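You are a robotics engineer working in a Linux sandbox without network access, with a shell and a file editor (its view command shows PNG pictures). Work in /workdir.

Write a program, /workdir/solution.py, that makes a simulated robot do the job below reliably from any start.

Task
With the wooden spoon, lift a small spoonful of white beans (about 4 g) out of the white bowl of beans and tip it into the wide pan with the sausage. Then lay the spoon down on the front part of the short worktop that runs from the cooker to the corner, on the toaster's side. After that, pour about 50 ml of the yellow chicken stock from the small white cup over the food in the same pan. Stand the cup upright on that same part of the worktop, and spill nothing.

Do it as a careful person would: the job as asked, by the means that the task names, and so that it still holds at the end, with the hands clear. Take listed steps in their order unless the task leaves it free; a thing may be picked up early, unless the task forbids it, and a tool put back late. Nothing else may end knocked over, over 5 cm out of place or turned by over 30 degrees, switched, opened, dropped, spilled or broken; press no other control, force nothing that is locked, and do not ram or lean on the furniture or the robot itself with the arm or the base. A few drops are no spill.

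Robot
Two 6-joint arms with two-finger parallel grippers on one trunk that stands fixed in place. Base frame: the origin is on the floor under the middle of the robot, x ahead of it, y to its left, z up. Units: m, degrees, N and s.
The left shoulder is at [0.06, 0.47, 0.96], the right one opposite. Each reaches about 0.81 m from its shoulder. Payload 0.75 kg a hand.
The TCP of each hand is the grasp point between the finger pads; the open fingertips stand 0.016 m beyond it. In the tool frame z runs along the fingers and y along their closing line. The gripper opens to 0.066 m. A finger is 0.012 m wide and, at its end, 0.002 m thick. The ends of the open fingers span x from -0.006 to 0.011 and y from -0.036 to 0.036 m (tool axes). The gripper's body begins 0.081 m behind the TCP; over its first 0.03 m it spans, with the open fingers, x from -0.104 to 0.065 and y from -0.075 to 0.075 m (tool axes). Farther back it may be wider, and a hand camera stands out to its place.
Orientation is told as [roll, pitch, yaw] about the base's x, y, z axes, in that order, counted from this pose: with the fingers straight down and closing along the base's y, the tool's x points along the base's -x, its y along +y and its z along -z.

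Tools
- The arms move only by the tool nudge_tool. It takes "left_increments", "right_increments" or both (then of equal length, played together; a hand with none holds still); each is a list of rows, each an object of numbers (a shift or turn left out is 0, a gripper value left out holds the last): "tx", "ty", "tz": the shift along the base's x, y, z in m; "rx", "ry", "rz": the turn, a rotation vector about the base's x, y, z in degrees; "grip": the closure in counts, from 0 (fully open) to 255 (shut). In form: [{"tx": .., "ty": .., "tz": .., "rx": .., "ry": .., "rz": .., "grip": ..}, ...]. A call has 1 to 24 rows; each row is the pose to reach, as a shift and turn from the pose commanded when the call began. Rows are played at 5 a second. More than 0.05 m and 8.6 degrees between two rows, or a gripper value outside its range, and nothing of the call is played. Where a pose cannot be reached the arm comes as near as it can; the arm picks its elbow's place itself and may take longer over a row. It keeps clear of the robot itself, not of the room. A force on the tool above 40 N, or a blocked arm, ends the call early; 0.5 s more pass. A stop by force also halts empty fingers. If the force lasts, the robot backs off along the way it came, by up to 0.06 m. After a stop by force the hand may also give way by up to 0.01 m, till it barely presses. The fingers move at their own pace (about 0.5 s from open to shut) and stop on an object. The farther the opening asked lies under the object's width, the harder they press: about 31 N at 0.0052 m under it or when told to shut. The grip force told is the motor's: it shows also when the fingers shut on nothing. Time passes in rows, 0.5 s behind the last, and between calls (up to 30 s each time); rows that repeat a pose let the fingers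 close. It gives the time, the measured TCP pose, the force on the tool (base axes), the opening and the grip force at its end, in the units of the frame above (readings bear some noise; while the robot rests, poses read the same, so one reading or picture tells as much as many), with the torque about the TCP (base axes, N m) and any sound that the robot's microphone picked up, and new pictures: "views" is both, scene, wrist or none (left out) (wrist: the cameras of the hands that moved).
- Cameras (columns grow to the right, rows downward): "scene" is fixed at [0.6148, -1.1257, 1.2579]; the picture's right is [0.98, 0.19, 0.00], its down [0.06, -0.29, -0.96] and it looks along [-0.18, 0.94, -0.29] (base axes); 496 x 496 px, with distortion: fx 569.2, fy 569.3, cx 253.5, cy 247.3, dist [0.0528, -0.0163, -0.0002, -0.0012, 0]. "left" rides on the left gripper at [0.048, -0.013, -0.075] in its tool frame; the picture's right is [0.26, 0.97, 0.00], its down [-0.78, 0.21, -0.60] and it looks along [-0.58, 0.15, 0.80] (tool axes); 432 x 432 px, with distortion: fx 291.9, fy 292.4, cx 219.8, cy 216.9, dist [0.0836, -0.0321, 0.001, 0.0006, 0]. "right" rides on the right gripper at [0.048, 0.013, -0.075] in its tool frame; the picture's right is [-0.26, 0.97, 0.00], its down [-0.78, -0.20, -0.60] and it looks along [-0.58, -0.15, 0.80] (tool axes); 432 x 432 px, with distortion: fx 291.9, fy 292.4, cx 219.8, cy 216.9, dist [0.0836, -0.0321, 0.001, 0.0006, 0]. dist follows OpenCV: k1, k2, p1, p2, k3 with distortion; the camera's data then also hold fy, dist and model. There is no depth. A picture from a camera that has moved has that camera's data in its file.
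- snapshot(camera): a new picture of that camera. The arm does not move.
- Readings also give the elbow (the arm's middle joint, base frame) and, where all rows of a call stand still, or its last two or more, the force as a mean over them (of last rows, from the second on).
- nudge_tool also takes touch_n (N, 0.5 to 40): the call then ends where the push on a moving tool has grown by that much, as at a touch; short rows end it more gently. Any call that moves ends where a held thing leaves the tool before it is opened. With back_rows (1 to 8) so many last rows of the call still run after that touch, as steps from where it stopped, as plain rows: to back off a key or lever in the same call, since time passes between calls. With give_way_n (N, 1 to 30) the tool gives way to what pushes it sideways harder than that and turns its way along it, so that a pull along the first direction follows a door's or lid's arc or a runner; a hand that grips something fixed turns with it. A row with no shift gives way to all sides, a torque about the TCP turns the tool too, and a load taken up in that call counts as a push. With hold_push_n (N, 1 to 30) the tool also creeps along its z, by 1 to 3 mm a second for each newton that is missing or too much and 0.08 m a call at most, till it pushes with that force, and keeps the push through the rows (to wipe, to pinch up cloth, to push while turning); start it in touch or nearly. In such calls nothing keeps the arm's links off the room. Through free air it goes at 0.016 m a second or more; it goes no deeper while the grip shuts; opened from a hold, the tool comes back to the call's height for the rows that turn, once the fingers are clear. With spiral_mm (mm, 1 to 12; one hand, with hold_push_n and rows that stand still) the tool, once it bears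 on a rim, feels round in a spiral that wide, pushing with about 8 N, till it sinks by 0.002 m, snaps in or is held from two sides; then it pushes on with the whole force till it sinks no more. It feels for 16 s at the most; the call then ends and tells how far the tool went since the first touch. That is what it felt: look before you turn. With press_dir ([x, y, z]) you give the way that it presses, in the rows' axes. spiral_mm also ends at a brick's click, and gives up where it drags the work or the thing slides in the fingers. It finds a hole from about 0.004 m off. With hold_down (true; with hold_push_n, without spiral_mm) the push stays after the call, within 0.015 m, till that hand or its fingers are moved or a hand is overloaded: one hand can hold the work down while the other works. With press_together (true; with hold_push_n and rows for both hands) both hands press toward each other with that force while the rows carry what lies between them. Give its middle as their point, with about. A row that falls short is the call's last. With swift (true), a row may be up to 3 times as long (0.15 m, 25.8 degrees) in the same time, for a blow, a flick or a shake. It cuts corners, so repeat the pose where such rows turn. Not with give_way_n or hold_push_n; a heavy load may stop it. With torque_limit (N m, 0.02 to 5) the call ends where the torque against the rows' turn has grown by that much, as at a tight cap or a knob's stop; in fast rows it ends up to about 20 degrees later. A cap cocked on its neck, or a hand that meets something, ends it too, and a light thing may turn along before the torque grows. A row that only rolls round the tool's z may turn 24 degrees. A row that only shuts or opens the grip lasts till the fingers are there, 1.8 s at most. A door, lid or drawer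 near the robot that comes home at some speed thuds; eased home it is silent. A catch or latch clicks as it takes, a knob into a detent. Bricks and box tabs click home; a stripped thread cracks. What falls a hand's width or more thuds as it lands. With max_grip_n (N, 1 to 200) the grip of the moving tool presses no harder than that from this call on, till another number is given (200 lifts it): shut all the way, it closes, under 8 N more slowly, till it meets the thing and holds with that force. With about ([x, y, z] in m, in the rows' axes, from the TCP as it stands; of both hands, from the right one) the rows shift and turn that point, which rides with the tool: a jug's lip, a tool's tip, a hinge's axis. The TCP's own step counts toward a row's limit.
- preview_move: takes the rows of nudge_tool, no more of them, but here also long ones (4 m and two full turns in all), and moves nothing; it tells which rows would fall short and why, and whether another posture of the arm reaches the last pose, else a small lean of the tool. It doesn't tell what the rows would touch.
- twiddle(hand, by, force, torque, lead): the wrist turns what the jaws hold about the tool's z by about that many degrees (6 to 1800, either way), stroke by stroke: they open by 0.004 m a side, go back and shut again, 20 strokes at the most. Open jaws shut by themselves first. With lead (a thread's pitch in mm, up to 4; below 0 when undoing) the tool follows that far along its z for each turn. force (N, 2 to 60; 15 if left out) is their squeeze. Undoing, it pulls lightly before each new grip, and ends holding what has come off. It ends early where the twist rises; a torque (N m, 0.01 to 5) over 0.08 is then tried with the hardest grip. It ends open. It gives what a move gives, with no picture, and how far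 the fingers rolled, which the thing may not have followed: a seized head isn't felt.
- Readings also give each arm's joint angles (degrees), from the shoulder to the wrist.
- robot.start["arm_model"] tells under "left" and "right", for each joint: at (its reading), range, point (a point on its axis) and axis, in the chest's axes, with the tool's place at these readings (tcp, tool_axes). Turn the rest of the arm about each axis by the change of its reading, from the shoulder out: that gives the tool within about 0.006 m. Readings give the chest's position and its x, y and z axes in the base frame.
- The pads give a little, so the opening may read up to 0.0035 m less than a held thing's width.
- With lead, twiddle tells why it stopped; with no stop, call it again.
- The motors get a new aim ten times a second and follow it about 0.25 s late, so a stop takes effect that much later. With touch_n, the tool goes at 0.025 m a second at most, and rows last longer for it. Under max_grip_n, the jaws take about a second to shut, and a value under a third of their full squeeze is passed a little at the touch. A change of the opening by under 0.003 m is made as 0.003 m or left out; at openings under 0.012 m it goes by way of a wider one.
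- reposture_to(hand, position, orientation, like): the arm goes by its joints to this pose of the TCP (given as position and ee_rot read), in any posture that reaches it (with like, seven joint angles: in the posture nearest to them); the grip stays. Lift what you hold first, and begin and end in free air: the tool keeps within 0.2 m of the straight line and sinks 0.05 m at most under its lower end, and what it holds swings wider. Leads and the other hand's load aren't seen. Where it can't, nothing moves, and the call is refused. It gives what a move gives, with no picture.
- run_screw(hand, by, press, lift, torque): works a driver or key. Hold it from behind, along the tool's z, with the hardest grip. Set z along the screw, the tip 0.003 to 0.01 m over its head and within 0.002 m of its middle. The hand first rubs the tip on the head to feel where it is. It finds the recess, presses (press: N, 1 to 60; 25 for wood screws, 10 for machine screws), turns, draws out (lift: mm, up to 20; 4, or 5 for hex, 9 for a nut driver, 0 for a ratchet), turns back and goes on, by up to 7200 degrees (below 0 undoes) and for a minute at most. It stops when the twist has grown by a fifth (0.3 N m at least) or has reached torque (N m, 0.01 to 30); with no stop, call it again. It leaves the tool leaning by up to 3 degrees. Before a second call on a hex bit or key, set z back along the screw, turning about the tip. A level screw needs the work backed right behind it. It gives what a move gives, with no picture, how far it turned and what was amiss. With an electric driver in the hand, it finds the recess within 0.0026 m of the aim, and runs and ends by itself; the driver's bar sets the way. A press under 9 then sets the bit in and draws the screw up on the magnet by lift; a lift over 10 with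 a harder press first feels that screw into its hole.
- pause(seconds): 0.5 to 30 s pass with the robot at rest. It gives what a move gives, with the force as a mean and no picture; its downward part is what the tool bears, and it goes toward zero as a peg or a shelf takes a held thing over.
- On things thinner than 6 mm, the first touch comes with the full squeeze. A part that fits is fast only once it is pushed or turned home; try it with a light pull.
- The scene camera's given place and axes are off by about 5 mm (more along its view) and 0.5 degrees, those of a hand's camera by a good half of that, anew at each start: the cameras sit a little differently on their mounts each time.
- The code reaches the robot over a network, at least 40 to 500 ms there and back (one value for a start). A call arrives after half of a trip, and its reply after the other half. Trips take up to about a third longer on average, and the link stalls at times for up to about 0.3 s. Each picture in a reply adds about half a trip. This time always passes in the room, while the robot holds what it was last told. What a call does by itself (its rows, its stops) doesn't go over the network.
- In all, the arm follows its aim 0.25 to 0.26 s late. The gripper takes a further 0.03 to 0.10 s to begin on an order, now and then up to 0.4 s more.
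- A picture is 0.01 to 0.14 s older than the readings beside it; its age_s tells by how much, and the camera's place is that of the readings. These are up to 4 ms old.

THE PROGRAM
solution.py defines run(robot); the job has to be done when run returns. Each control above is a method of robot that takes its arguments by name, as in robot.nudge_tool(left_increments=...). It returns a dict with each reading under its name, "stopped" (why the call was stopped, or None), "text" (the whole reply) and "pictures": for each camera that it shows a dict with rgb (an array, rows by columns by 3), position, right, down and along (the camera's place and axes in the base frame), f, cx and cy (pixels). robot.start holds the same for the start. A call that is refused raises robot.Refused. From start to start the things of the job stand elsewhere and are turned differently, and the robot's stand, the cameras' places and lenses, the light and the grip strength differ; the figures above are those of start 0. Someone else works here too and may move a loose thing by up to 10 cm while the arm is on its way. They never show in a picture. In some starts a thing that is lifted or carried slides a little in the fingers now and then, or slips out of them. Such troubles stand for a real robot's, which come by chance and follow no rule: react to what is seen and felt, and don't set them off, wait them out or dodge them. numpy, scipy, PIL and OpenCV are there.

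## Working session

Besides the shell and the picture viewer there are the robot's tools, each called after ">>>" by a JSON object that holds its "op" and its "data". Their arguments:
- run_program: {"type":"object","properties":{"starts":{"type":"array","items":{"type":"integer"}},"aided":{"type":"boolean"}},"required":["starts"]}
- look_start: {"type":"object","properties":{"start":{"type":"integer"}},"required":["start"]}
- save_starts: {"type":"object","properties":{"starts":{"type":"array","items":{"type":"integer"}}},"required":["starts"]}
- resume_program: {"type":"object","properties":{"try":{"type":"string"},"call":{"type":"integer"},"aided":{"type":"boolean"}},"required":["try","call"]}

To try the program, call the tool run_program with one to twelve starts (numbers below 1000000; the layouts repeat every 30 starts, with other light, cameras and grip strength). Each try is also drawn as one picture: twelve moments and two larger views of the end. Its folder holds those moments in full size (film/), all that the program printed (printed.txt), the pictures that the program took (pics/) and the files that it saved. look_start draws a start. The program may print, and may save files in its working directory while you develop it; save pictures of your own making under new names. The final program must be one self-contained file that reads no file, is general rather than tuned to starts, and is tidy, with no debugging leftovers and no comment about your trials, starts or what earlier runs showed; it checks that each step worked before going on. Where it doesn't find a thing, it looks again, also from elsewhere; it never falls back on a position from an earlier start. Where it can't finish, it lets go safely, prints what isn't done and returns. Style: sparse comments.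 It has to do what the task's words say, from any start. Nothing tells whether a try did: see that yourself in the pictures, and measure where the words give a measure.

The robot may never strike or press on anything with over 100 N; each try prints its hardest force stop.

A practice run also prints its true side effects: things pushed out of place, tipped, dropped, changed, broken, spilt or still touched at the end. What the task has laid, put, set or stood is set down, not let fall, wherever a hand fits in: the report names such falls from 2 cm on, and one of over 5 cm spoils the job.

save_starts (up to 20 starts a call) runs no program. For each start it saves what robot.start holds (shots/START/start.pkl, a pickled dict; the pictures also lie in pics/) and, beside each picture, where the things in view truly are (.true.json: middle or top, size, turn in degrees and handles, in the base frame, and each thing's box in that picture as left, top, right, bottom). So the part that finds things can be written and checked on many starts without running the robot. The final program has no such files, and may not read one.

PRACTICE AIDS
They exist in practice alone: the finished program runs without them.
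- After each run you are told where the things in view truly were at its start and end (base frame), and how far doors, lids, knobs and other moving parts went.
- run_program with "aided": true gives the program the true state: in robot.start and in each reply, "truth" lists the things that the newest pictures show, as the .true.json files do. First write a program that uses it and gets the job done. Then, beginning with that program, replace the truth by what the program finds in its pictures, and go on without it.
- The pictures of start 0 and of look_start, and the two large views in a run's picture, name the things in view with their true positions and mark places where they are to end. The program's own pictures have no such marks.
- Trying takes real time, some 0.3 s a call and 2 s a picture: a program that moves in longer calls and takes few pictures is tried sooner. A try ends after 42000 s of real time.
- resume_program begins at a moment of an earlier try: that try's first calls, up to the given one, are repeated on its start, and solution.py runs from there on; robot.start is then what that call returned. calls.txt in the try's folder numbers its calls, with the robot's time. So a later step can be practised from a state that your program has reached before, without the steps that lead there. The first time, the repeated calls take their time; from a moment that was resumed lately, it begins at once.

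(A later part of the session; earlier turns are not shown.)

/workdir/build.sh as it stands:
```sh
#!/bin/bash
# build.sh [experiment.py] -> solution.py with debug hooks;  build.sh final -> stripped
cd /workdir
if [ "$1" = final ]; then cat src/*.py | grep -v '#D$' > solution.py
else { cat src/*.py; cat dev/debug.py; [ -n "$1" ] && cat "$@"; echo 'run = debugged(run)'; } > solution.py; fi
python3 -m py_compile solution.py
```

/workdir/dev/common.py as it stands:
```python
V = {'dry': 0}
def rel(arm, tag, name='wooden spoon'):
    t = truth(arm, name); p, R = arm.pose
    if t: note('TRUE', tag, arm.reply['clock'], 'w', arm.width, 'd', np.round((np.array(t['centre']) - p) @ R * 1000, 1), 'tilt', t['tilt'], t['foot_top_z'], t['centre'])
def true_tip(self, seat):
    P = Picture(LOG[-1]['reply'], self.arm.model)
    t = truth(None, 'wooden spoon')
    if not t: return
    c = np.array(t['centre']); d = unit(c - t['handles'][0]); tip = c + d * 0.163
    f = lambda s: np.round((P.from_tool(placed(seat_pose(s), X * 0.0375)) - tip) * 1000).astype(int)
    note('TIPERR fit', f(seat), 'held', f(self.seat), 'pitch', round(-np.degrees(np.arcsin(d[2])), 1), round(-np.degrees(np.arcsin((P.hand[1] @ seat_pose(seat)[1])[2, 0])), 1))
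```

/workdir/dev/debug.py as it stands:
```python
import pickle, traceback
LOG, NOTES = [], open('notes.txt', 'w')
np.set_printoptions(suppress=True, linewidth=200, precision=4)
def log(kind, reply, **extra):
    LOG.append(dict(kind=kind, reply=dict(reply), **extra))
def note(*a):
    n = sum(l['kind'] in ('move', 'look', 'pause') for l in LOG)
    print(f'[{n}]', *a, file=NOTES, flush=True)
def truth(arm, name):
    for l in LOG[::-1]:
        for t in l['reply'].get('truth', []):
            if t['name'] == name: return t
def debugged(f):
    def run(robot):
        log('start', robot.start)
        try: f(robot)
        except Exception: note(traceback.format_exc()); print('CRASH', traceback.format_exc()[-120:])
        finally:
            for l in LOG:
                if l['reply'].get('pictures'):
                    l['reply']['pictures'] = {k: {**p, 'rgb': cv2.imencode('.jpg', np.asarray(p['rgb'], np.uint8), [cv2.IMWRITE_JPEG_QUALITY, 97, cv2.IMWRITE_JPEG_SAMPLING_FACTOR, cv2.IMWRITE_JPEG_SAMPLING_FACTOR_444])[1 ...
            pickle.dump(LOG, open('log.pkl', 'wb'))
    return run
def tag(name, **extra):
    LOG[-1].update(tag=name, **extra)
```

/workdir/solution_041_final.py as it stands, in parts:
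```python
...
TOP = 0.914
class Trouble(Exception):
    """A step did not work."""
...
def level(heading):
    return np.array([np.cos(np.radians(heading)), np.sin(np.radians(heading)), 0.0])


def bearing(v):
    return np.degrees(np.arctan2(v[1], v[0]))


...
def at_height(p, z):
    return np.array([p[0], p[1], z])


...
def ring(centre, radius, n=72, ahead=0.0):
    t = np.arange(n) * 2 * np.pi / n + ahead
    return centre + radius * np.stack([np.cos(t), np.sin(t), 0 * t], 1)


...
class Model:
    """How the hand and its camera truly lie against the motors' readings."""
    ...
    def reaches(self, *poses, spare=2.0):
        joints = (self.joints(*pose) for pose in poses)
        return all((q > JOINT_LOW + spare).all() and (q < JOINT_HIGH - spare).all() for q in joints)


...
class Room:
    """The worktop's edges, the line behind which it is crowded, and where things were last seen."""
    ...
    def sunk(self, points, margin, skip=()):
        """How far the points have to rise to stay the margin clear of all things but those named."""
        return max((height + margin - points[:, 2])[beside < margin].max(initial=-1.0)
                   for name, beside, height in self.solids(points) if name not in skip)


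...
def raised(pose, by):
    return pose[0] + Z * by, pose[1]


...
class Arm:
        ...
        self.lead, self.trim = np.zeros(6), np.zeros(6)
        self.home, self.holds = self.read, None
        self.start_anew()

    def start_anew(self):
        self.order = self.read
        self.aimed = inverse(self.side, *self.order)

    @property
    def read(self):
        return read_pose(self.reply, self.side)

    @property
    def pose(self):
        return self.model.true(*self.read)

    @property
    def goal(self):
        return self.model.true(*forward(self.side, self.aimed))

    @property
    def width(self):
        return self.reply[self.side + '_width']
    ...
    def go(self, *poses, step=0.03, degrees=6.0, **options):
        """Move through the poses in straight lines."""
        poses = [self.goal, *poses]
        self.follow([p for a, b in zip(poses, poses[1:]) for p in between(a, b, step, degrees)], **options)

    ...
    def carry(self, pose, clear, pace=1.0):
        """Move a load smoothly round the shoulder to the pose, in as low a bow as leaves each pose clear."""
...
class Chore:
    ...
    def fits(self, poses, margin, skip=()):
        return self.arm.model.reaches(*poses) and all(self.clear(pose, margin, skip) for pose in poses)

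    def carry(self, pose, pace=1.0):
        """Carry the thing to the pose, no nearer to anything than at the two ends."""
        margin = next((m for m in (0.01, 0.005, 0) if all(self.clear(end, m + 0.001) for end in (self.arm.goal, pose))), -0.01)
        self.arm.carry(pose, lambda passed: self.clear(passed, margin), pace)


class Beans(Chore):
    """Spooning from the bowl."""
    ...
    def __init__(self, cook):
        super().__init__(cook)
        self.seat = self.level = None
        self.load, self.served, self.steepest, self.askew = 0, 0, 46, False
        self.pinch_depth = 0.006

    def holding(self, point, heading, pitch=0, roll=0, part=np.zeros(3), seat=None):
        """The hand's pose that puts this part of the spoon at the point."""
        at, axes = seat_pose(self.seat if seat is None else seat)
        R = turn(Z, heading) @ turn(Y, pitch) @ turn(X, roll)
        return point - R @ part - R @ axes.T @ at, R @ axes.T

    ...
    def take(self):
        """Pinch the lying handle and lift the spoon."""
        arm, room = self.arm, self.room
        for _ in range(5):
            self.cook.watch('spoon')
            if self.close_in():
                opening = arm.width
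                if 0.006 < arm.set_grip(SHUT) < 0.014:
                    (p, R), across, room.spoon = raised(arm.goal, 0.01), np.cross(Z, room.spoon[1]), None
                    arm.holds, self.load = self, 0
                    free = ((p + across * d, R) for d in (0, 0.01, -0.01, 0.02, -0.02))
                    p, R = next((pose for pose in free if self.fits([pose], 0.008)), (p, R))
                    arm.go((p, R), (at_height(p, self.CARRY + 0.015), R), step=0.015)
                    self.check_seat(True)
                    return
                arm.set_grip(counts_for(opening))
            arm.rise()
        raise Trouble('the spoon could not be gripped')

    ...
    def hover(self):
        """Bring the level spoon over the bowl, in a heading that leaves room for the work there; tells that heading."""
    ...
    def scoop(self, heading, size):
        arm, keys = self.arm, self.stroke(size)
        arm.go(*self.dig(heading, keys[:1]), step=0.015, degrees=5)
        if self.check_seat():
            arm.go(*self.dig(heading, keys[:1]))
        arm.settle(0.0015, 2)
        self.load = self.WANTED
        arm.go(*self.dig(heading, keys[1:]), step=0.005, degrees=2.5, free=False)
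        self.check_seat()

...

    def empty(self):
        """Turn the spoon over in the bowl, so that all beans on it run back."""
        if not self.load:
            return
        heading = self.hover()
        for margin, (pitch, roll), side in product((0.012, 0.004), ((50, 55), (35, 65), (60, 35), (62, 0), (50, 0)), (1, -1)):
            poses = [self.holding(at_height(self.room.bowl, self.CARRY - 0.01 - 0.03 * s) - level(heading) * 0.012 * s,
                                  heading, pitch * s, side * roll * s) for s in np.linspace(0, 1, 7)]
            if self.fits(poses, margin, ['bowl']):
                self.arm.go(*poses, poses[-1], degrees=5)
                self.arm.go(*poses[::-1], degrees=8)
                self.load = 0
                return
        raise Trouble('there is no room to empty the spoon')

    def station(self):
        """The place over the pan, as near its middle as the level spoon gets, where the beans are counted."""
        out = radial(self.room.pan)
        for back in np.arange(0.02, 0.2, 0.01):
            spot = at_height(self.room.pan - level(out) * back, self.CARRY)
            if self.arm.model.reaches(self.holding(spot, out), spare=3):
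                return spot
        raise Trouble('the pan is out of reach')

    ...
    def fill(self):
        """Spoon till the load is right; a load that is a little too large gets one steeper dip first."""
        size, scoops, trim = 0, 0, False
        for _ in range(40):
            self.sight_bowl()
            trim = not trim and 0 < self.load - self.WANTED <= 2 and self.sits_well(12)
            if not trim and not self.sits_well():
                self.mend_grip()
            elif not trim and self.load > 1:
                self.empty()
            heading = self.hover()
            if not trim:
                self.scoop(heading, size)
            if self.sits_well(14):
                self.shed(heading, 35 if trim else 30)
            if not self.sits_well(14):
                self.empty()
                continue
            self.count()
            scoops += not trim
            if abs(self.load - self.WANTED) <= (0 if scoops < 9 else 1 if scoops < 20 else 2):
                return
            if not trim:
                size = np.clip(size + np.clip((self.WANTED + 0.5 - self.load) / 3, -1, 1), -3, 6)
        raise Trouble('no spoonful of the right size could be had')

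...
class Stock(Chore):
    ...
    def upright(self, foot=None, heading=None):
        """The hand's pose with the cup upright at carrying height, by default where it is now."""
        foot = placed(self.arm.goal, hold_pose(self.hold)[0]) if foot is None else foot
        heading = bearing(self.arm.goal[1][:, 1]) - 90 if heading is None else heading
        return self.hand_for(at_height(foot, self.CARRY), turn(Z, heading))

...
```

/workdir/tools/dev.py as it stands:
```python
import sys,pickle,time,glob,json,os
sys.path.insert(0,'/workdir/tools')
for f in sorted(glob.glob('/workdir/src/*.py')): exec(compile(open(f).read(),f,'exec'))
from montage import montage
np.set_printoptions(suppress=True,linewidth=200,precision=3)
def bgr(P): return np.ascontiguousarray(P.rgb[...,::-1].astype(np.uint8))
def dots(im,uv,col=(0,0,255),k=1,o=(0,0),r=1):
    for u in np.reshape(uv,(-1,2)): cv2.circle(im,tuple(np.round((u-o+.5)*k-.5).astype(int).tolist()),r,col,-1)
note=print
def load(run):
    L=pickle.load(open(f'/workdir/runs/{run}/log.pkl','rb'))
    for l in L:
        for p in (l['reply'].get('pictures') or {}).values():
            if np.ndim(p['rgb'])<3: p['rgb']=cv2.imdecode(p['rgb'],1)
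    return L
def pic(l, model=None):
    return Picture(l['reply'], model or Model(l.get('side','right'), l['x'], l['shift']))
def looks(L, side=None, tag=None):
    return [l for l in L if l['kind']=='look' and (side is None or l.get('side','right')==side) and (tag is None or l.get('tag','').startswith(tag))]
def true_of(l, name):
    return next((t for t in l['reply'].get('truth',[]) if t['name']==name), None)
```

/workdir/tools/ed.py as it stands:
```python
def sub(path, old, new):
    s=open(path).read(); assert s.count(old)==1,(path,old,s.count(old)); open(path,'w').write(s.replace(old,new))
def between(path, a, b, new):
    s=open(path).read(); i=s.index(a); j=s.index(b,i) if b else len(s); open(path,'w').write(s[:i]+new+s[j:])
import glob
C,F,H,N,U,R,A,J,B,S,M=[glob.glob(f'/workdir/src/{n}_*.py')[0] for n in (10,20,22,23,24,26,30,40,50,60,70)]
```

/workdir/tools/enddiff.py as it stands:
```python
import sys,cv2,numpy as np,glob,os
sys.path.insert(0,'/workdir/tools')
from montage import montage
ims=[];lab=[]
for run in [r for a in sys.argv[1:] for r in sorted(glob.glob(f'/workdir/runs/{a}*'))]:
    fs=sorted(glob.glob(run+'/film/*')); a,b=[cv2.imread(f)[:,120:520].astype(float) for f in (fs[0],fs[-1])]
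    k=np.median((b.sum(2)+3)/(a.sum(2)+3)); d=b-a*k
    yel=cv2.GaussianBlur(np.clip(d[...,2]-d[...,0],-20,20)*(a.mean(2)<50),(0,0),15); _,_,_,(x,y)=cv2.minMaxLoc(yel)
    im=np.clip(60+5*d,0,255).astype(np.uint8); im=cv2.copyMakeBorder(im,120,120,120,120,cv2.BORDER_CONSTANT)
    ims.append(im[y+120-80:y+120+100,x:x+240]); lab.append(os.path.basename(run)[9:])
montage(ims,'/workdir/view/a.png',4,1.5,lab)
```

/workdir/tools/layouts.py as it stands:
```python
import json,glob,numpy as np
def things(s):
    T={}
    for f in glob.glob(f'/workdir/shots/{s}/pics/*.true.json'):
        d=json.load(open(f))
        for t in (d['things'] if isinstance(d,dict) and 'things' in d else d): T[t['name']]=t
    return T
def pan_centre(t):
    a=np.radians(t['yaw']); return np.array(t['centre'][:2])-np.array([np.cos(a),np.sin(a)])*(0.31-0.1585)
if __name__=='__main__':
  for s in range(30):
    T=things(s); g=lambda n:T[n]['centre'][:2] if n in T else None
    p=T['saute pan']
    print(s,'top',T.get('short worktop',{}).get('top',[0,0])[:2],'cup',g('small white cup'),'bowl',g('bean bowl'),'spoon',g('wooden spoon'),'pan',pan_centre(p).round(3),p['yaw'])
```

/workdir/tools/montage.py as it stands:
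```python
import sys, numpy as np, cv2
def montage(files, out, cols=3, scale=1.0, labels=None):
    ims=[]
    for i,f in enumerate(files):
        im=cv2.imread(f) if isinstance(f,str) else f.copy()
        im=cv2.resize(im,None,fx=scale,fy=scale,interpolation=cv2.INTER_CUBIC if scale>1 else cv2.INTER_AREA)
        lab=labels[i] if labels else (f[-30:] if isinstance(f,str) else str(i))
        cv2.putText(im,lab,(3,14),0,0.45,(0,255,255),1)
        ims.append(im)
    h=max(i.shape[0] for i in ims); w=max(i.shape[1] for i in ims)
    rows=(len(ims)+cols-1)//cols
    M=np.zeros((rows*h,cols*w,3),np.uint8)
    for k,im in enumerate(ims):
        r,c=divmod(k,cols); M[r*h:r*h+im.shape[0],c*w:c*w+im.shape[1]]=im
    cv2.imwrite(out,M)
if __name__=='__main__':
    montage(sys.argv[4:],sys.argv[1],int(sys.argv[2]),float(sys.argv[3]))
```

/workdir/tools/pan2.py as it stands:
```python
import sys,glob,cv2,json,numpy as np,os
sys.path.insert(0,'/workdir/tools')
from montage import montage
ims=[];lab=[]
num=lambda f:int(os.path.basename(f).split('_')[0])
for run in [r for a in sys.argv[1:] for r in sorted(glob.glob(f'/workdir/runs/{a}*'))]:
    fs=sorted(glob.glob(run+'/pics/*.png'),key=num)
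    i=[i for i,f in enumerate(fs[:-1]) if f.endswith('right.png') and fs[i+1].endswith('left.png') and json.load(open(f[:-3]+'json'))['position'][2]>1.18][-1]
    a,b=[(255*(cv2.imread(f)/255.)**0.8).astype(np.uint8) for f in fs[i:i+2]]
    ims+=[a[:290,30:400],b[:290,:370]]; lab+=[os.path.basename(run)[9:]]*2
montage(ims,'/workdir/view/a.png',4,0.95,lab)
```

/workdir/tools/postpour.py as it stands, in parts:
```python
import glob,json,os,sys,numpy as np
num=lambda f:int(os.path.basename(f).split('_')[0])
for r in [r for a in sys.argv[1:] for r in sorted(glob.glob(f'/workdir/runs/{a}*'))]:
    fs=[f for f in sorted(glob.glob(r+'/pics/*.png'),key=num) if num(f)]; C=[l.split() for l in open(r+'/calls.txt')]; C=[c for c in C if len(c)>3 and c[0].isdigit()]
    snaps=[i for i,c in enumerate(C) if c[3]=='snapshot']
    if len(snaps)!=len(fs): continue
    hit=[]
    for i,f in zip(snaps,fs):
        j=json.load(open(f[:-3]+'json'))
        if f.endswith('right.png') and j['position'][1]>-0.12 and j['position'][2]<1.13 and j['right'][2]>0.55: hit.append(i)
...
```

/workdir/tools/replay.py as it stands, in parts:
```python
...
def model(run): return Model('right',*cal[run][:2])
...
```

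View /workdir/view/a.png

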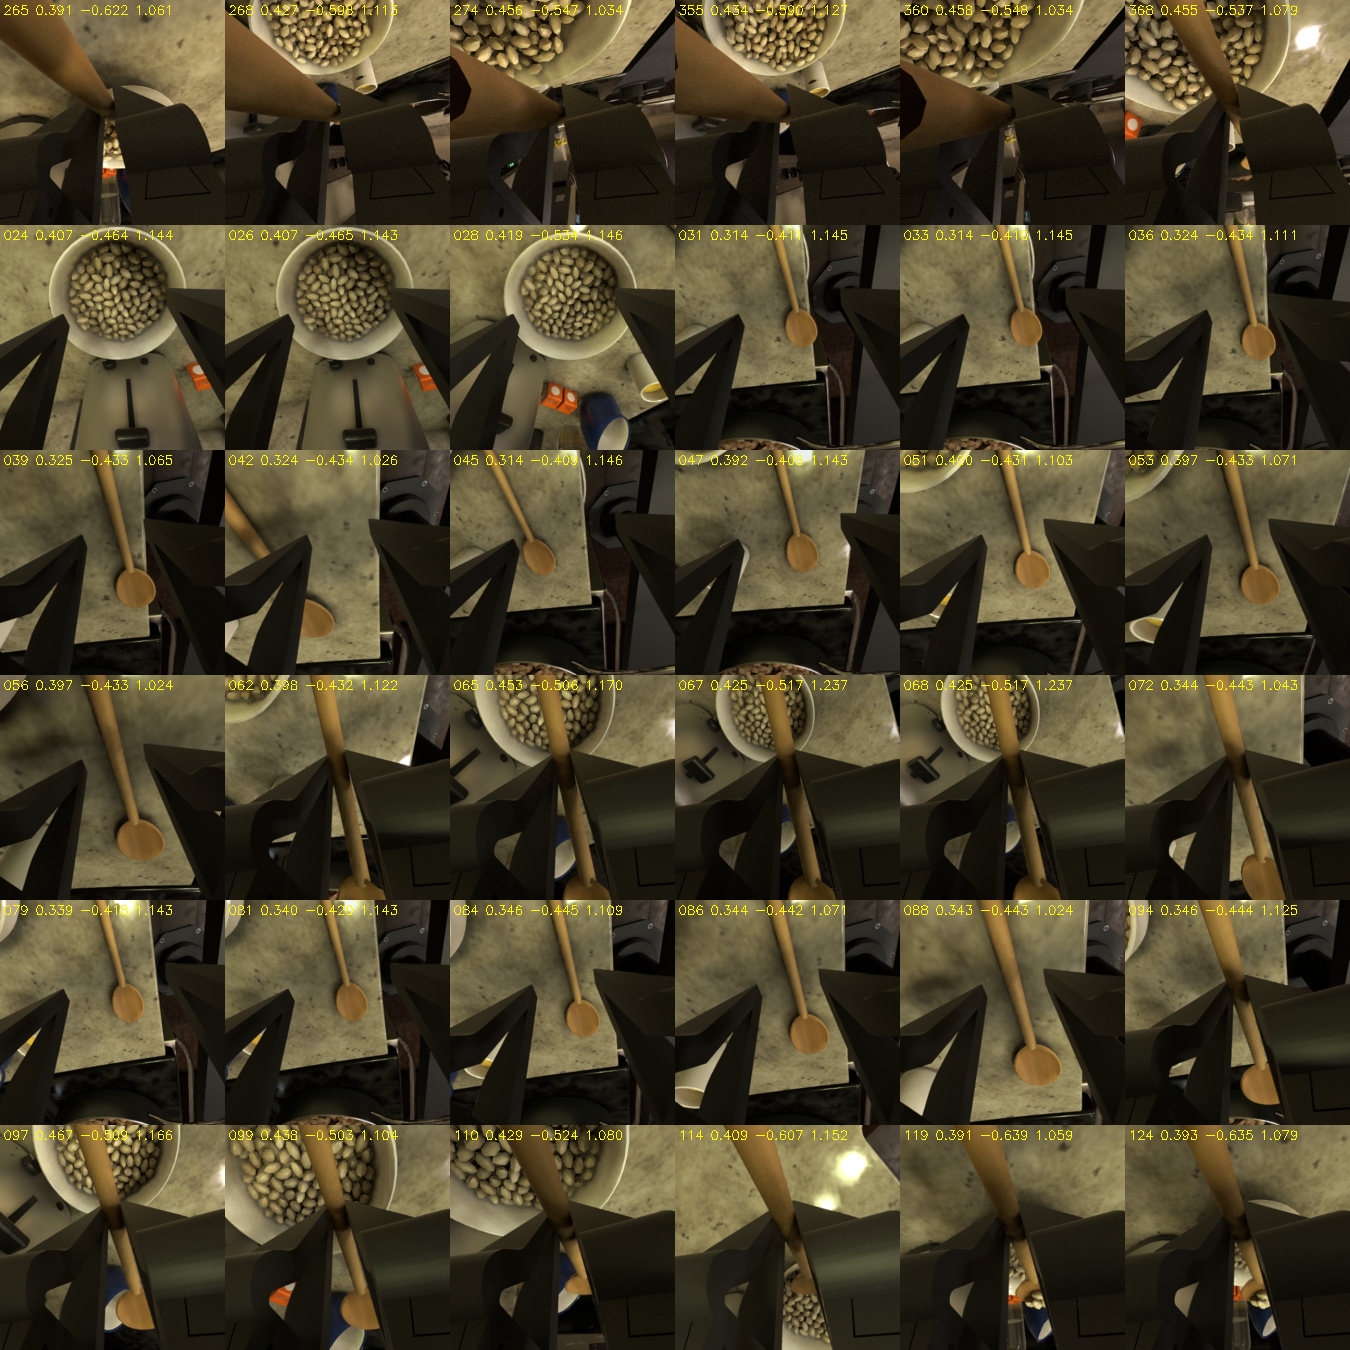

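```bash
cd /workdir && python3 - <<'E'
exec(open('/workdir/tools/ed.py').read())
between(B,'    def empty(self):','    def station(self):','''    def empty(self):
        """Turn the spoon over in the bowl, and lift it before it comes level, so that it takes no beans along."""
        if not self.load:
            return
        arm, heading, shares = self.arm, self.hover(), np.linspace(0, 1, 7)
        turns = (50, 55), (35, 65), (60, 35), (62, 0), (50, 0)
        for lift, margin, (pitch, roll), side in product((0.03, 0.015, 0), (0.012, 0.004), turns, (1, -1)):
            down = [self.holding(at_height(self.room.bowl, self.CARRY - 0.01 - 0.027 * s) - level(heading) * 0.012 * s,
                                 heading, pitch * s, side * roll * s) for s in shares]
            back = [raised(pose, lift * s) for pose, s in zip(down, shares)][::-1]
            if self.fits(down, margin, ['bowl']) and arm.model.reaches(*back, spare=-2):
                note('EMPTY', lift, margin, pitch, side * roll)  #D
                arm.go(*down, down[-1], degrees=5)
                arm.go(back[0], *back, degrees=8)
                self.load = 0
                return
        raise Trouble('there is no room to empty the spoon')

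''')
sub(B,"for d in (0, 0.01, -0.01, 0.02, -0.02))","for d in sorted(np.linspace(-0.05, 0.05, 11), key=abs))")
sub(B,"        self.pinch_depth = 0.006\n","        self.scoops, self.pinch_depth = 0, 0.006\n")
sub(B,"        self.load = self.WANTED\n        arm.go(*self.dig","        self.load, self.scoops = self.WANTED, self.scoops + 1\n        arm.go(*self.dig")
sub(B,"size, scoops, trim = 0, 0, False","size, trim = 0, False")
sub(B,"            scoops += not trim\n","")
sub(B,"(0 if scoops < 9 else 1 if scoops < 20 else 2)","(0 if self.scoops < 9 else 1 if self.scoops < 20 else 2)")
E
cat > tools/emptytest.py <<'E'
exec(open('/workdir/tools/dev.py').read())
from layouts import things
from collections import Counter
O={}
for f in sorted(glob.glob('/workdir/src_bak_041/*.py')): exec(open(f).read(),O)
rng=np.random.default_rng(0); res=Counter(); diff=Counter()
for s in range(30):
  T=things(s); front=(T['short worktop']['top'][0]-0.17) if 'short worktop' in T else (0.35 if s in(16,19) else 0.30); side=(T['short worktop']['top'][1]+0.255) if 'short worktop' in T else -0.135
  for lean in (8,20,30,40,50):
    out=[]
    off=np.r_[rng.normal(0,[.5,.6,2.5,1,2.5]),0,0,rng.normal(0,[.003,.002,.003,.004])]
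    for G in (O,globals()):
        notes=[]; G['note']=lambda *a:notes.append(a)
        room=G['Room'](front,side); room.bowl=at_height(T['bean bowl']['centre'],TOP); room.cup=at_height(T['small white cup']['centre'],TOP)
        arm=type('A',(),{'model':G['Model']('right',off),'go':lambda *a,**k:None})()
        b=G['Beans'](type('C',(),dict(arm=arm,helper=None,room=room))); b.seat=np.array([0.11,0,0,lean,0,0.]); b.level=0.955; b.load=4; b.carry=lambda *a:None
        try: b.empty(); out.append(notes[-1][1:])
        except G['Trouble'] as e: out.append((str(e),))
    res[lean,out[1][0]]+=1
    if out[0][-2:]!=out[1][-2:]: diff[lean,out[0],out[1]]+=1
print(sorted(res.items(),key=str)); print(diff)
E
OMP_NUM_THREADS=1 python3 tools/emptytest.py
```

```text
[((20, 0.03), 30), ((30, 0.03), 30), ((40, 0.03), 30), ((50, 0.03), 30), ((8, 'there is no room to spoon from the bowl'), 1), ((8, 0.03), 29)]
Counter()
```

```bash
cd /workdir && cat > tools/emptytest.py <<'E'
exec(open('/workdir/tools/dev.py').read())
from layouts import things
from collections import Counter
import multiprocessing as mp
def one(s):
  global note
  rng=np.random.default_rng(s); res=[]
  T=things(s); front=(T['short worktop']['top'][0]-0.17) if 'short worktop' in T else (0.35 if s in(16,19) else 0.30); side=(T['short worktop']['top'][1]+0.255) if 'short worktop' in T else -0.135
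  for k in range(4):
    off=np.r_[rng.normal(0,[.5,.6,2.5,1,2.5]),0,0,rng.normal(0,[.003,.002,.003,.004])]
    room=Room(front,side); bowl=at_height(T['bean bowl']['centre'],TOP); room.cup=at_height(T['small white cup']['centre'],TOP); room.bowl=bowl
    for _ in range(500*(k>0)):
        new=bowl+level(rng.uniform(0,360))*rng.uniform(0.04,0.1); pts=ring(new,.073,24)
        if room.sunk(pts,0.008,['bowl'])<=0 and pts[:,0].min()>front and pts[:,1].max()<side: room.bowl=new; break
    for lean in (-5,2,8,13,20,27,40,50):
        notes=[]; note=lambda *a:notes.append(a)
        arm=type('A',(),{'model':Model('right',off),'go':lambda *a,**k:None})()
        b=Beans(type('C',(),dict(arm=arm,helper=None,room=room))); b.seat=np.array([0.11,0,0,lean,0,0.]); b.level=0.955; b.load=4; b.carry=lambda *a:None
        try: b.empty(); r=notes[-1][1:]
        except Trouble as e: r=(str(e),)
        try: b.hover(); h=''
        except Trouble as e: h='NOHOVER'
        res.append((s,k,lean,r,h))
  return res
with mp.Pool(2) as pool: R=sum(pool.map(one,range(30),1),[])
print(Counter(r[3] for r in R)); print('noempty',[r[:3] for r in R if isinstance(r[3][0],str)]); print('nohover',[r[:3] for r in R if r[4]])
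E
OMP_NUM_THREADS=1 python3 tools/emptytest.py
```

```text
Counter({(0.03, 0.012, 50, -55): 926, ('there is no room to spoon from the bowl',): 19, (0.03, 0.012, 50, 55): 15})
noempty [(1, 3, -5), (1, 3, 2), (1, 3, 8), (1, 3, 13), (1, 3, 20), (1, 3, 27), (1, 3, 40), (1, 3, 50), (10, 0, -5), (10, 0, 2), (10, 0, 8), (10, 1, -5), (10, 1, 2), (10, 1, 8), (10, 1, 13), (10, 2, -5), (10, 2, 2), (10, 2, 8), (10, 2, 13)]
nohover [(1, 3, -5), (1, 3, 2), (1, 3, 8), (1, 3, 13), (1, 3, 20), (1, 3, 27), (1, 3, 40), (1, 3, 50), (10, 0, -5), (10, 0, 2), (10, 0, 8), (10, 1, -5), (10, 1, 2), (10, 1, 8), (10, 1, 13), (10, 2, -5), (10, 2, 2), (10, 2, 8), (10, 2, 13)]
```

```bash
cd /workdir && python3 - <<'E'
exec(open('/workdir/tools/ed.py').read())
between(B,'    def empty(self):','    def station(self):','''    def empty(self):
        """Turn the spoon over in the bowl, and lift it before it comes level, so that it takes no beans along."""
        if not self.load:
            return
        arm, shares = self.arm, np.linspace(0, 1, 7)
        headings = arm.heading + np.array(sorted(range(-170, 181, 10), key=abs))
        turns = (50, 55), (35, 65), (60, 35), (62, 0), (50, 0)
        for margin, (pitch, roll), heading, side in product((0.012, 0.004), turns, headings, (-1, 1)):
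            down = [self.holding(at_height(self.room.bowl, self.CARRY - 0.01 - 0.027 * s) - level(heading) * 0.012 * s,
                                 heading, pitch * s, side * roll * s) for s in shares]
            back = [raised(pose, 0.03 * s) for pose, s in zip(down, shares)][::-1]
            if self.fits(down, margin, ['bowl']) and arm.model.reaches(*back, spare=-2):
                note('EMPTY', margin, pitch, side * roll, round(heading - arm.heading))  #D
                self.carry(down[0])
                arm.go(*down, down[-1], degrees=5)
                arm.go(back[0], *back, degrees=8)
                self.load = 0
                return
        raise Trouble('there is no room to empty the spoon')

''')
sub(A,'''    @property
    def width(self):
''','''    @property
    def heading(self):
        return bearing(np.cross(self.goal[1][:, 1], Z))

    @property
    def width(self):
''')
sub(S,"heading = bearing(self.arm.goal[1][:, 1]) - 90 if heading is None else heading","heading = self.arm.heading if heading is None else heading")
sub('/workdir/tools/emptytest.py',"'go':lambda *a,**k:None}","'go':lambda *a,**k:None,'heading':70}")
sub('/workdir/tools/emptytest.py',"h='NOHOVER'","h='NOHOVER'; lean==20 and print(s,k,room.bowl,room.cup,front,side)")
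E
OMP_NUM_THREADS=1 python3 tools/emptytest.py
```

```text
1 3 [ 0.477 -0.253  0.914] [ 0.47  -0.23   0.914] 0.3 -0.135
Counter({(0.012, 50, -55, 0): 952, (0.004, 50, 55, -60): 7, (0.004, 50, 55, -70): 1})
noempty []
nohover [(1, 3, -5), (1, 3, 2), (1, 3, 8), (1, 3, 13), (1, 3, 20), (1, 3, 27), (1, 3, 40), (1, 3, 50), (10, 0, -5), (10, 0, 2), (10, 0, 8), (10, 1, -5), (10, 1, 2), (10, 1, 8), (10, 1, 13), (10, 2, -5), (10, 2, 2), (10, 2, 8), (10, 2, 13)]
```

```bash
cd /workdir && ./build.sh dev/common.py && OMP_NUM_THREADS=1 python3 tools/dry.py 'range(30)' '[0,1,4]' 'SETBACK|EMPTY'; cat tools/dry_stubs.py; python3 tools/enddiff.py 041; cp view/a.png view/b.png; OMP_NUM_THREADS=1 python3 tools/pan2.py 041; python3 tools/postpour.py 041
```

```text
0,1,2,3,4,5,6,7,8,9,10,11,12,13,14,15,16,17,18,19,20,21,22,23,24,25,26,27,28,29,0.1,2.1,3.1,4.1,5.1,6.1,7.1,8.1,9.1,10.1,11.1,12.1,13.1,14.1,15.1,16.1,17.1,18.1,19.1,20.1,21.1,23.1,24.1,25.1,26.1,27.1,28.1,29.1,0.4,1.4,2.4,3.4,4.4,5.4,6.4,7.4,8.4,9.4,11.4,12.4,13.4,14.4,15.4,16.4,17.4,18.4,19.4,20.4,21.4,22.4,23.4,24.4,25.4,26.4,27.4,28.4 ok   EMPTY 0.012 50 -55 0
1.1 ok (0.004, ['persist', 'serve', 'fill', 'mend_grip', 'reseat', 'go']) ['Not done: pour the stock, stand the cup on the worktop (there is no room for the hand at the cup).'] EMPTY 0.012 50 -55 0 SETBACK there is no room for the hand at the cup [('serve', 1759), ('take', 1594), ('stance', 1547)]
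22.1 ok (0.18, ['persist', 'serve', 'take', 'go'])  EMPTY 0.012 50 -55 0
10.4,29.4 ok (0.003, ['persist', 'serve', 'fill', 'mend_grip', 'reseat', 'go'])  EMPTY 0.012 50 -55 0
90 runs 4 bad; rows 1047.0 calls 169.0
seq=[2,7,4,0,0,0]+[5,3]*40
G.update(true_tip=lambda *a:None, truth=lambda *a:{'centre':0}, rel=lambda *a,**k:None, find_spoon=lambda *a:W['spoon'], find_bowl=lambda *a:W['bowl'], find_dish=lambda *a:1, count_beans=lambda d,seq=seq:seq.pop(0))
G.update(handle_shift=lambda *a:None,food_shift=lambda *a:np.zeros(3))
if os.environ.get('NOCUP'): G['FINDERS']['cup']=lambda *a:None
041/185 26s; 041/187 26s; 041/188 26s; 041/189 28s; 041/190 30s; 041/193 28s; 041/194 28s; 041/195 25s; 041/196 27s; 
```

View /workdir/view/a.png

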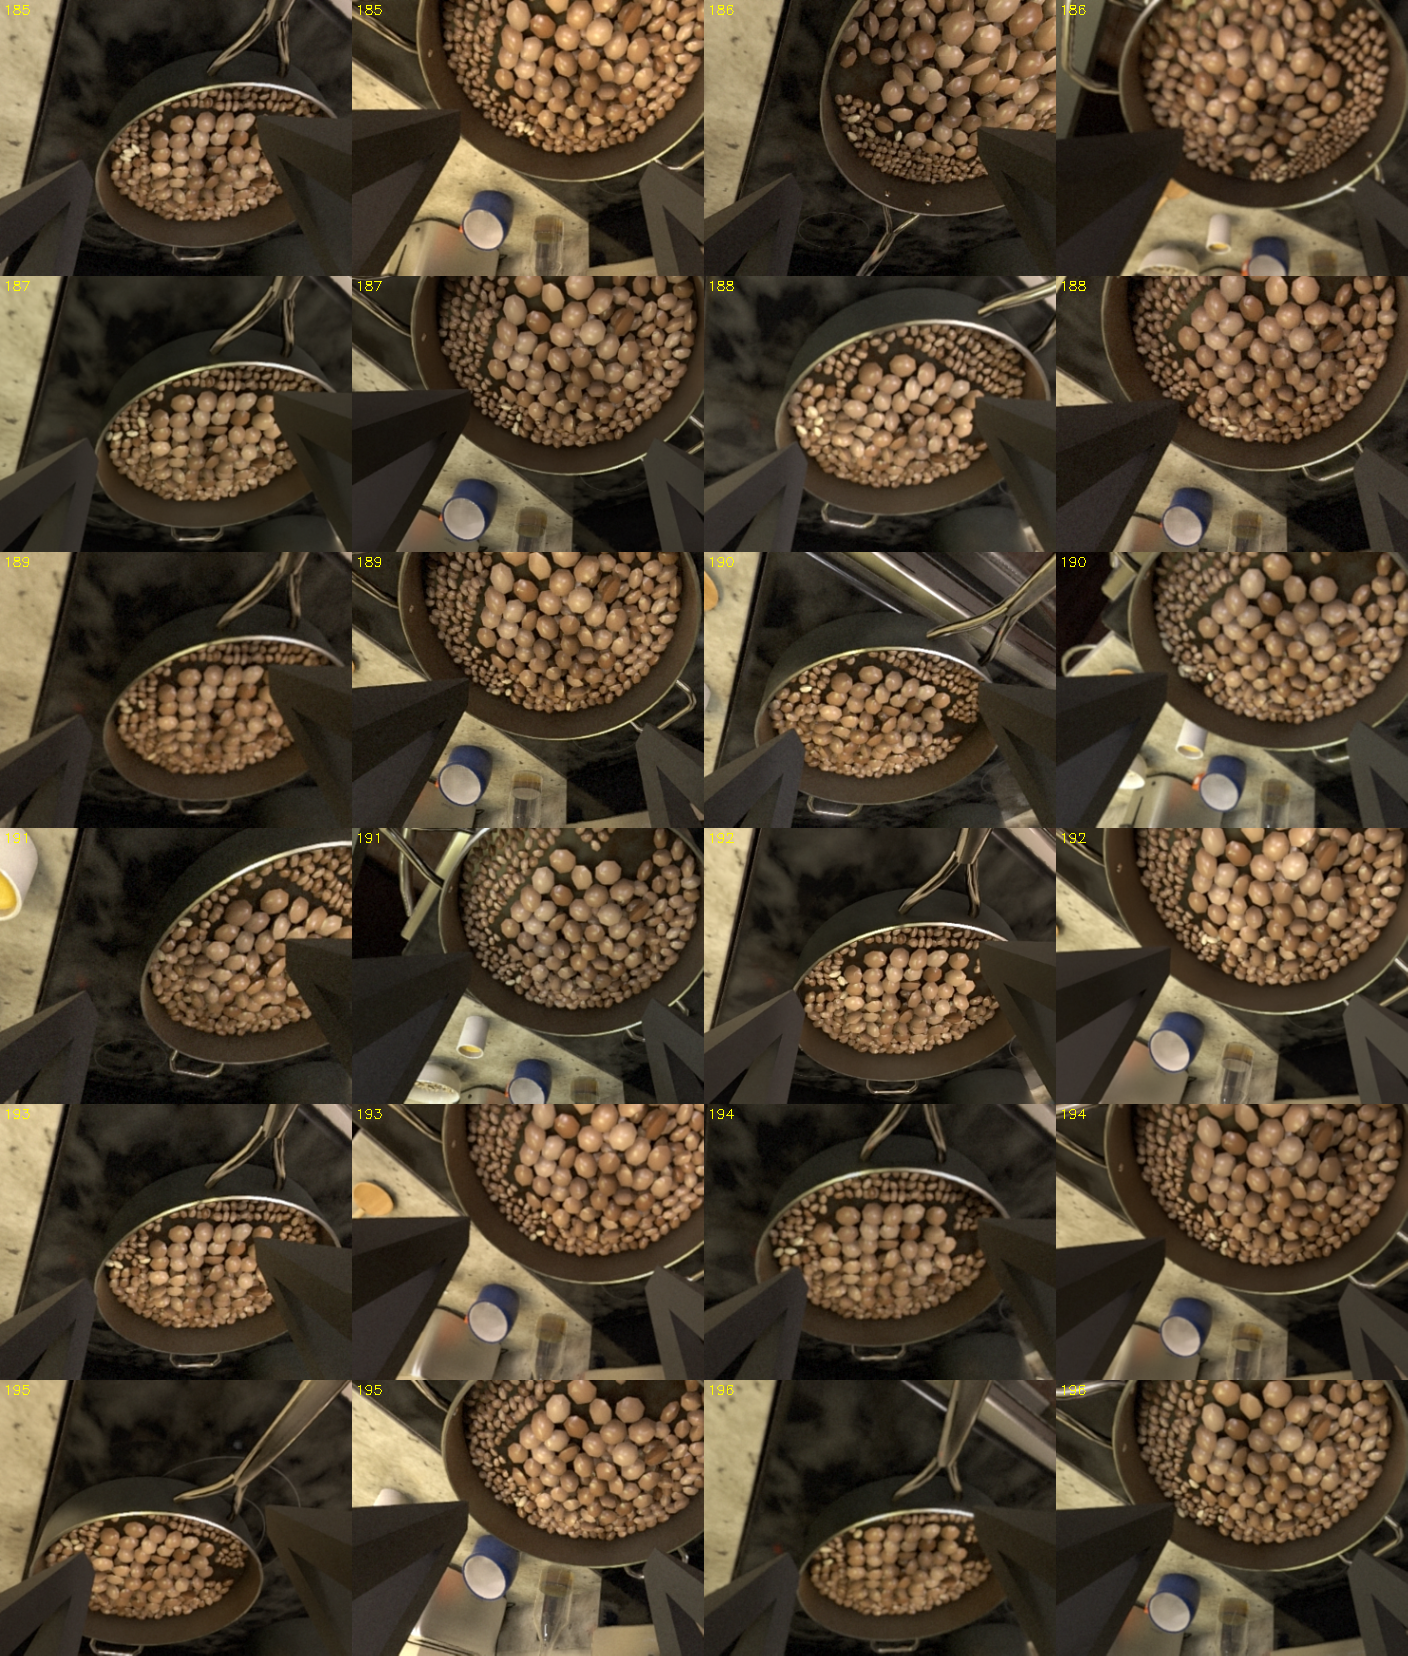

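View /workdir/view/b.png

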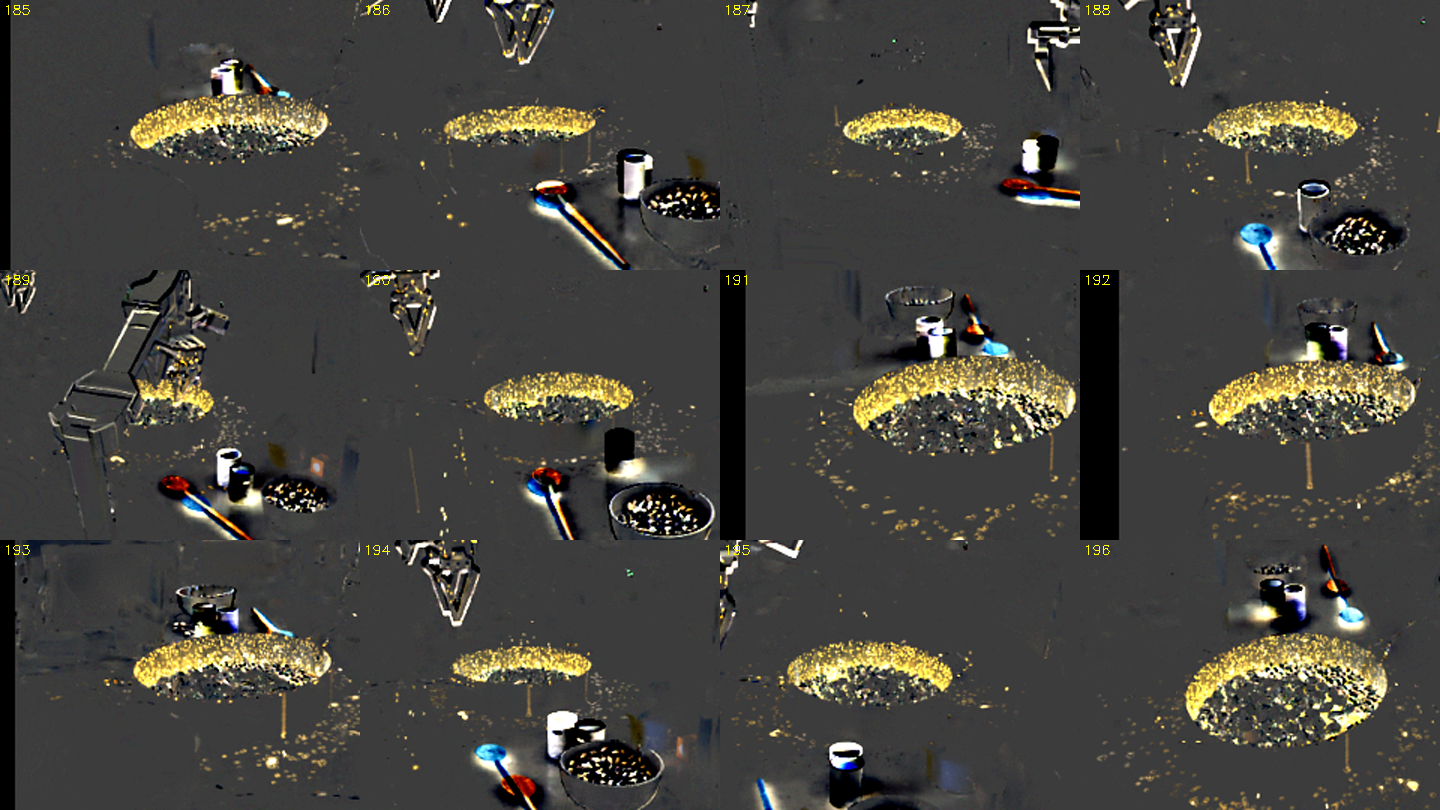

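```bash
cd /workdir && { cat src_bak_041/*.py dev/debug.py dev/common.py; echo 'run = debugged(run)'; } > solution.py && OMP_NUM_THREADS=1 python3 tools/dry.py '[1,22,10,29]' '[1,4]' 'SETBACK'; grep -E 'WORLD|stance' /tmp/dry/22_1/notes.txt /tmp/dry/1_1/notes.txt | cut -c1-260; ./build.sh final
```

```text
1.1 ok (0.004, ['persist', 'serve', 'fill', 'mend_grip', 'reseat', 'go']) ['Not done: pour the stock, stand the cup on the worktop (there is no room for the hand at the cup).'] SETBACK there is no room for the hand at the cup [('serve', 1752), ('take', 1587), ('stance', 1540)]
22.1 ok (0.18, ['persist', 'serve', 'take', 'go']) 
10.4,29.4 ok (0.003, ['persist', 'serve', 'fill', 'mend_grip', 'reseat', 'go']) 
8 runs 4 bad; rows 1002.0 calls 175.0
/tmp/dry/22_1/notes.txt:[0] WORLD {'spoon': [0.027, -0.284], 'bowl': [0.14, -0.268], 'cup': [0.236, -0.143], 'pan': [0.133, 0.187]} 0.35 -0.135
/tmp/dry/22_1/notes.txt:[0] stance 0.008 [ 0.586 -0.278  0.914] -48 [ 0.      0.     -0.0045 40.      0.    ]
/tmp/dry/22_1/notes.txt:[0] stance 0.02 [ 0.52  -0.255  0.914] -40 [ 0.      0.     -0.0045 40.      0.    ]
/tmp/dry/22_1/notes.txt:[0] stance 0.012 [ 0.52  -0.255  0.914] -40 [ 0.  0.  0. 55.  0.]
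/tmp/dry/22_1/notes.txt:[0] stance 0.02 [ 0.56  -0.275  0.914] -56 [ 0.  0.  0. 55.  0.]
/tmp/dry/1_1/notes.txt:[0] WORLD {'spoon': [0.046, -0.092], 'bowl': [0.142, -0.2], 'cup': [0.17, -0.095], 'pan': [0.205, 0.238]} 0.3 -0.135
/tmp/dry/1_1/notes.txt:[0] SETBACK there is no room for the hand at the cup [('serve', 1752), ('take', 1587), ('stance', 1540)]
/tmp/dry/1_1/notes.txt:[0] SETBACK there is no room for the hand at the cup [('serve', 1752), ('take', 1587), ('stance', 1540)]
/tmp/dry/1_1/notes.txt:[0] SETBACK there is no room for the hand at the cup [('serve', 1752), ('take', 1587), ('stance', 1540)]
/tmp/dry/1_1/notes.txt:[0] SETBACK there is no room for the hand at the cup [('serve', 1752), ('take', 1587), ('stance', 1540)]
/tmp/dry/1_1/notes.txt:[0] SETBACK there is no room for the hand at the cup [('serve', 1752), ('take', 1587), ('stance', 1540)]
/tmp/dry/1_1/notes.txt:    foot, heading, hold = self.stance([room.cup], self.HOLDS)
/tmp/dry/1_1/notes.txt:  File "solution.py", line 1540, in stance
```

```bash
cd /workdir && ./build.sh final && grep -nE '\b(note|tag|rel|log|true_tip)\(|\bV\[|#D|traceback|pickle|open\(' solution.py | grep -v 'np\.log(' ; diff solution_041_final.py solution.py; cp solution.py solution_042_final.py; cp -r src src_bak_042
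```

```text
850a851,854
>     def heading(self):
>         return bearing(np.cross(self.goal[1][:, 1], Z))
> 
>     @property
1102c1106
<         self.pinch_depth = 0.006
---
>         self.scoops, self.pinch_depth = 0, 0.006
1176c1180
<                     free = ((p + across * d, R) for d in (0, 0.01, -0.01, 0.02, -0.02))
---
>                     free = ((p + across * d, R) for d in sorted(np.linspace(-0.05, 0.05, 11), key=abs))
1283c1287
<         self.load = self.WANTED
---
>         self.load, self.scoops = self.WANTED, self.scoops + 1
1298c1302
<         """Turn the spoon over in the bowl, so that all beans on it run back."""
---
>         """Turn the spoon over in the bowl, and lift it before it comes level, so that it takes no beans along."""
1301,1307c1305,1315
<         heading = self.hover()
<         for margin, (pitch, roll), side in product((0.012, 0.004), ((50, 55), (35, 65), (60, 35), (62, 0), (50, 0)), (1, -1)):
<             poses = [self.holding(at_height(self.room.bowl, self.CARRY - 0.01 - 0.03 * s) - level(heading) * 0.012 * s,
<                                   heading, pitch * s, side * roll * s) for s in np.linspace(0, 1, 7)]
<             if self.fits(poses, margin, ['bowl']):
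<                 self.arm.go(*poses, poses[-1], degrees=5)
<                 self.arm.go(*poses[::-1], degrees=8)
---
>         arm, shares = self.arm, np.linspace(0, 1, 7)
>         headings = arm.heading + np.array(sorted(range(-170, 181, 10), key=abs))
>         turns = (50, 55), (35, 65), (60, 35), (62, 0), (50, 0)
>         for margin, (pitch, roll), heading, side in product((0.012, 0.004), turns, headings, (-1, 1)):
>             down = [self.holding(at_height(self.room.bowl, self.CARRY - 0.01 - 0.027 * s) - level(heading) * 0.012 * s,
>                                  heading, pitch * s, side * roll * s) for s in shares]
>             back = [raised(pose, 0.03 * s) for pose, s in zip(down, shares)][::-1]
>             if self.fits(down, margin, ['bowl']) and arm.model.reaches(*back, spare=-2):
>                 self.carry(down[0])
>                 arm.go(*down, down[-1], degrees=5)
>                 arm.go(back[0], *back, degrees=8)
1373c1381
<         size, scoops, trim = 0, 0, False
---
>         size, trim = 0, False
1390,1391c1398
<             scoops += not trim
<             if abs(self.load - self.WANTED) <= (0 if scoops < 9 else 1 if scoops < 20 else 2):
---
>             if abs(self.load - self.WANTED) <= (0 if self.scoops < 9 else 1 if self.scoops < 20 else 2):
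1624c1631
<         heading = bearing(self.arm.goal[1][:, 1]) - 90 if heading is None else heading
---
>         heading = self.arm.heading if heading is None else heading
```

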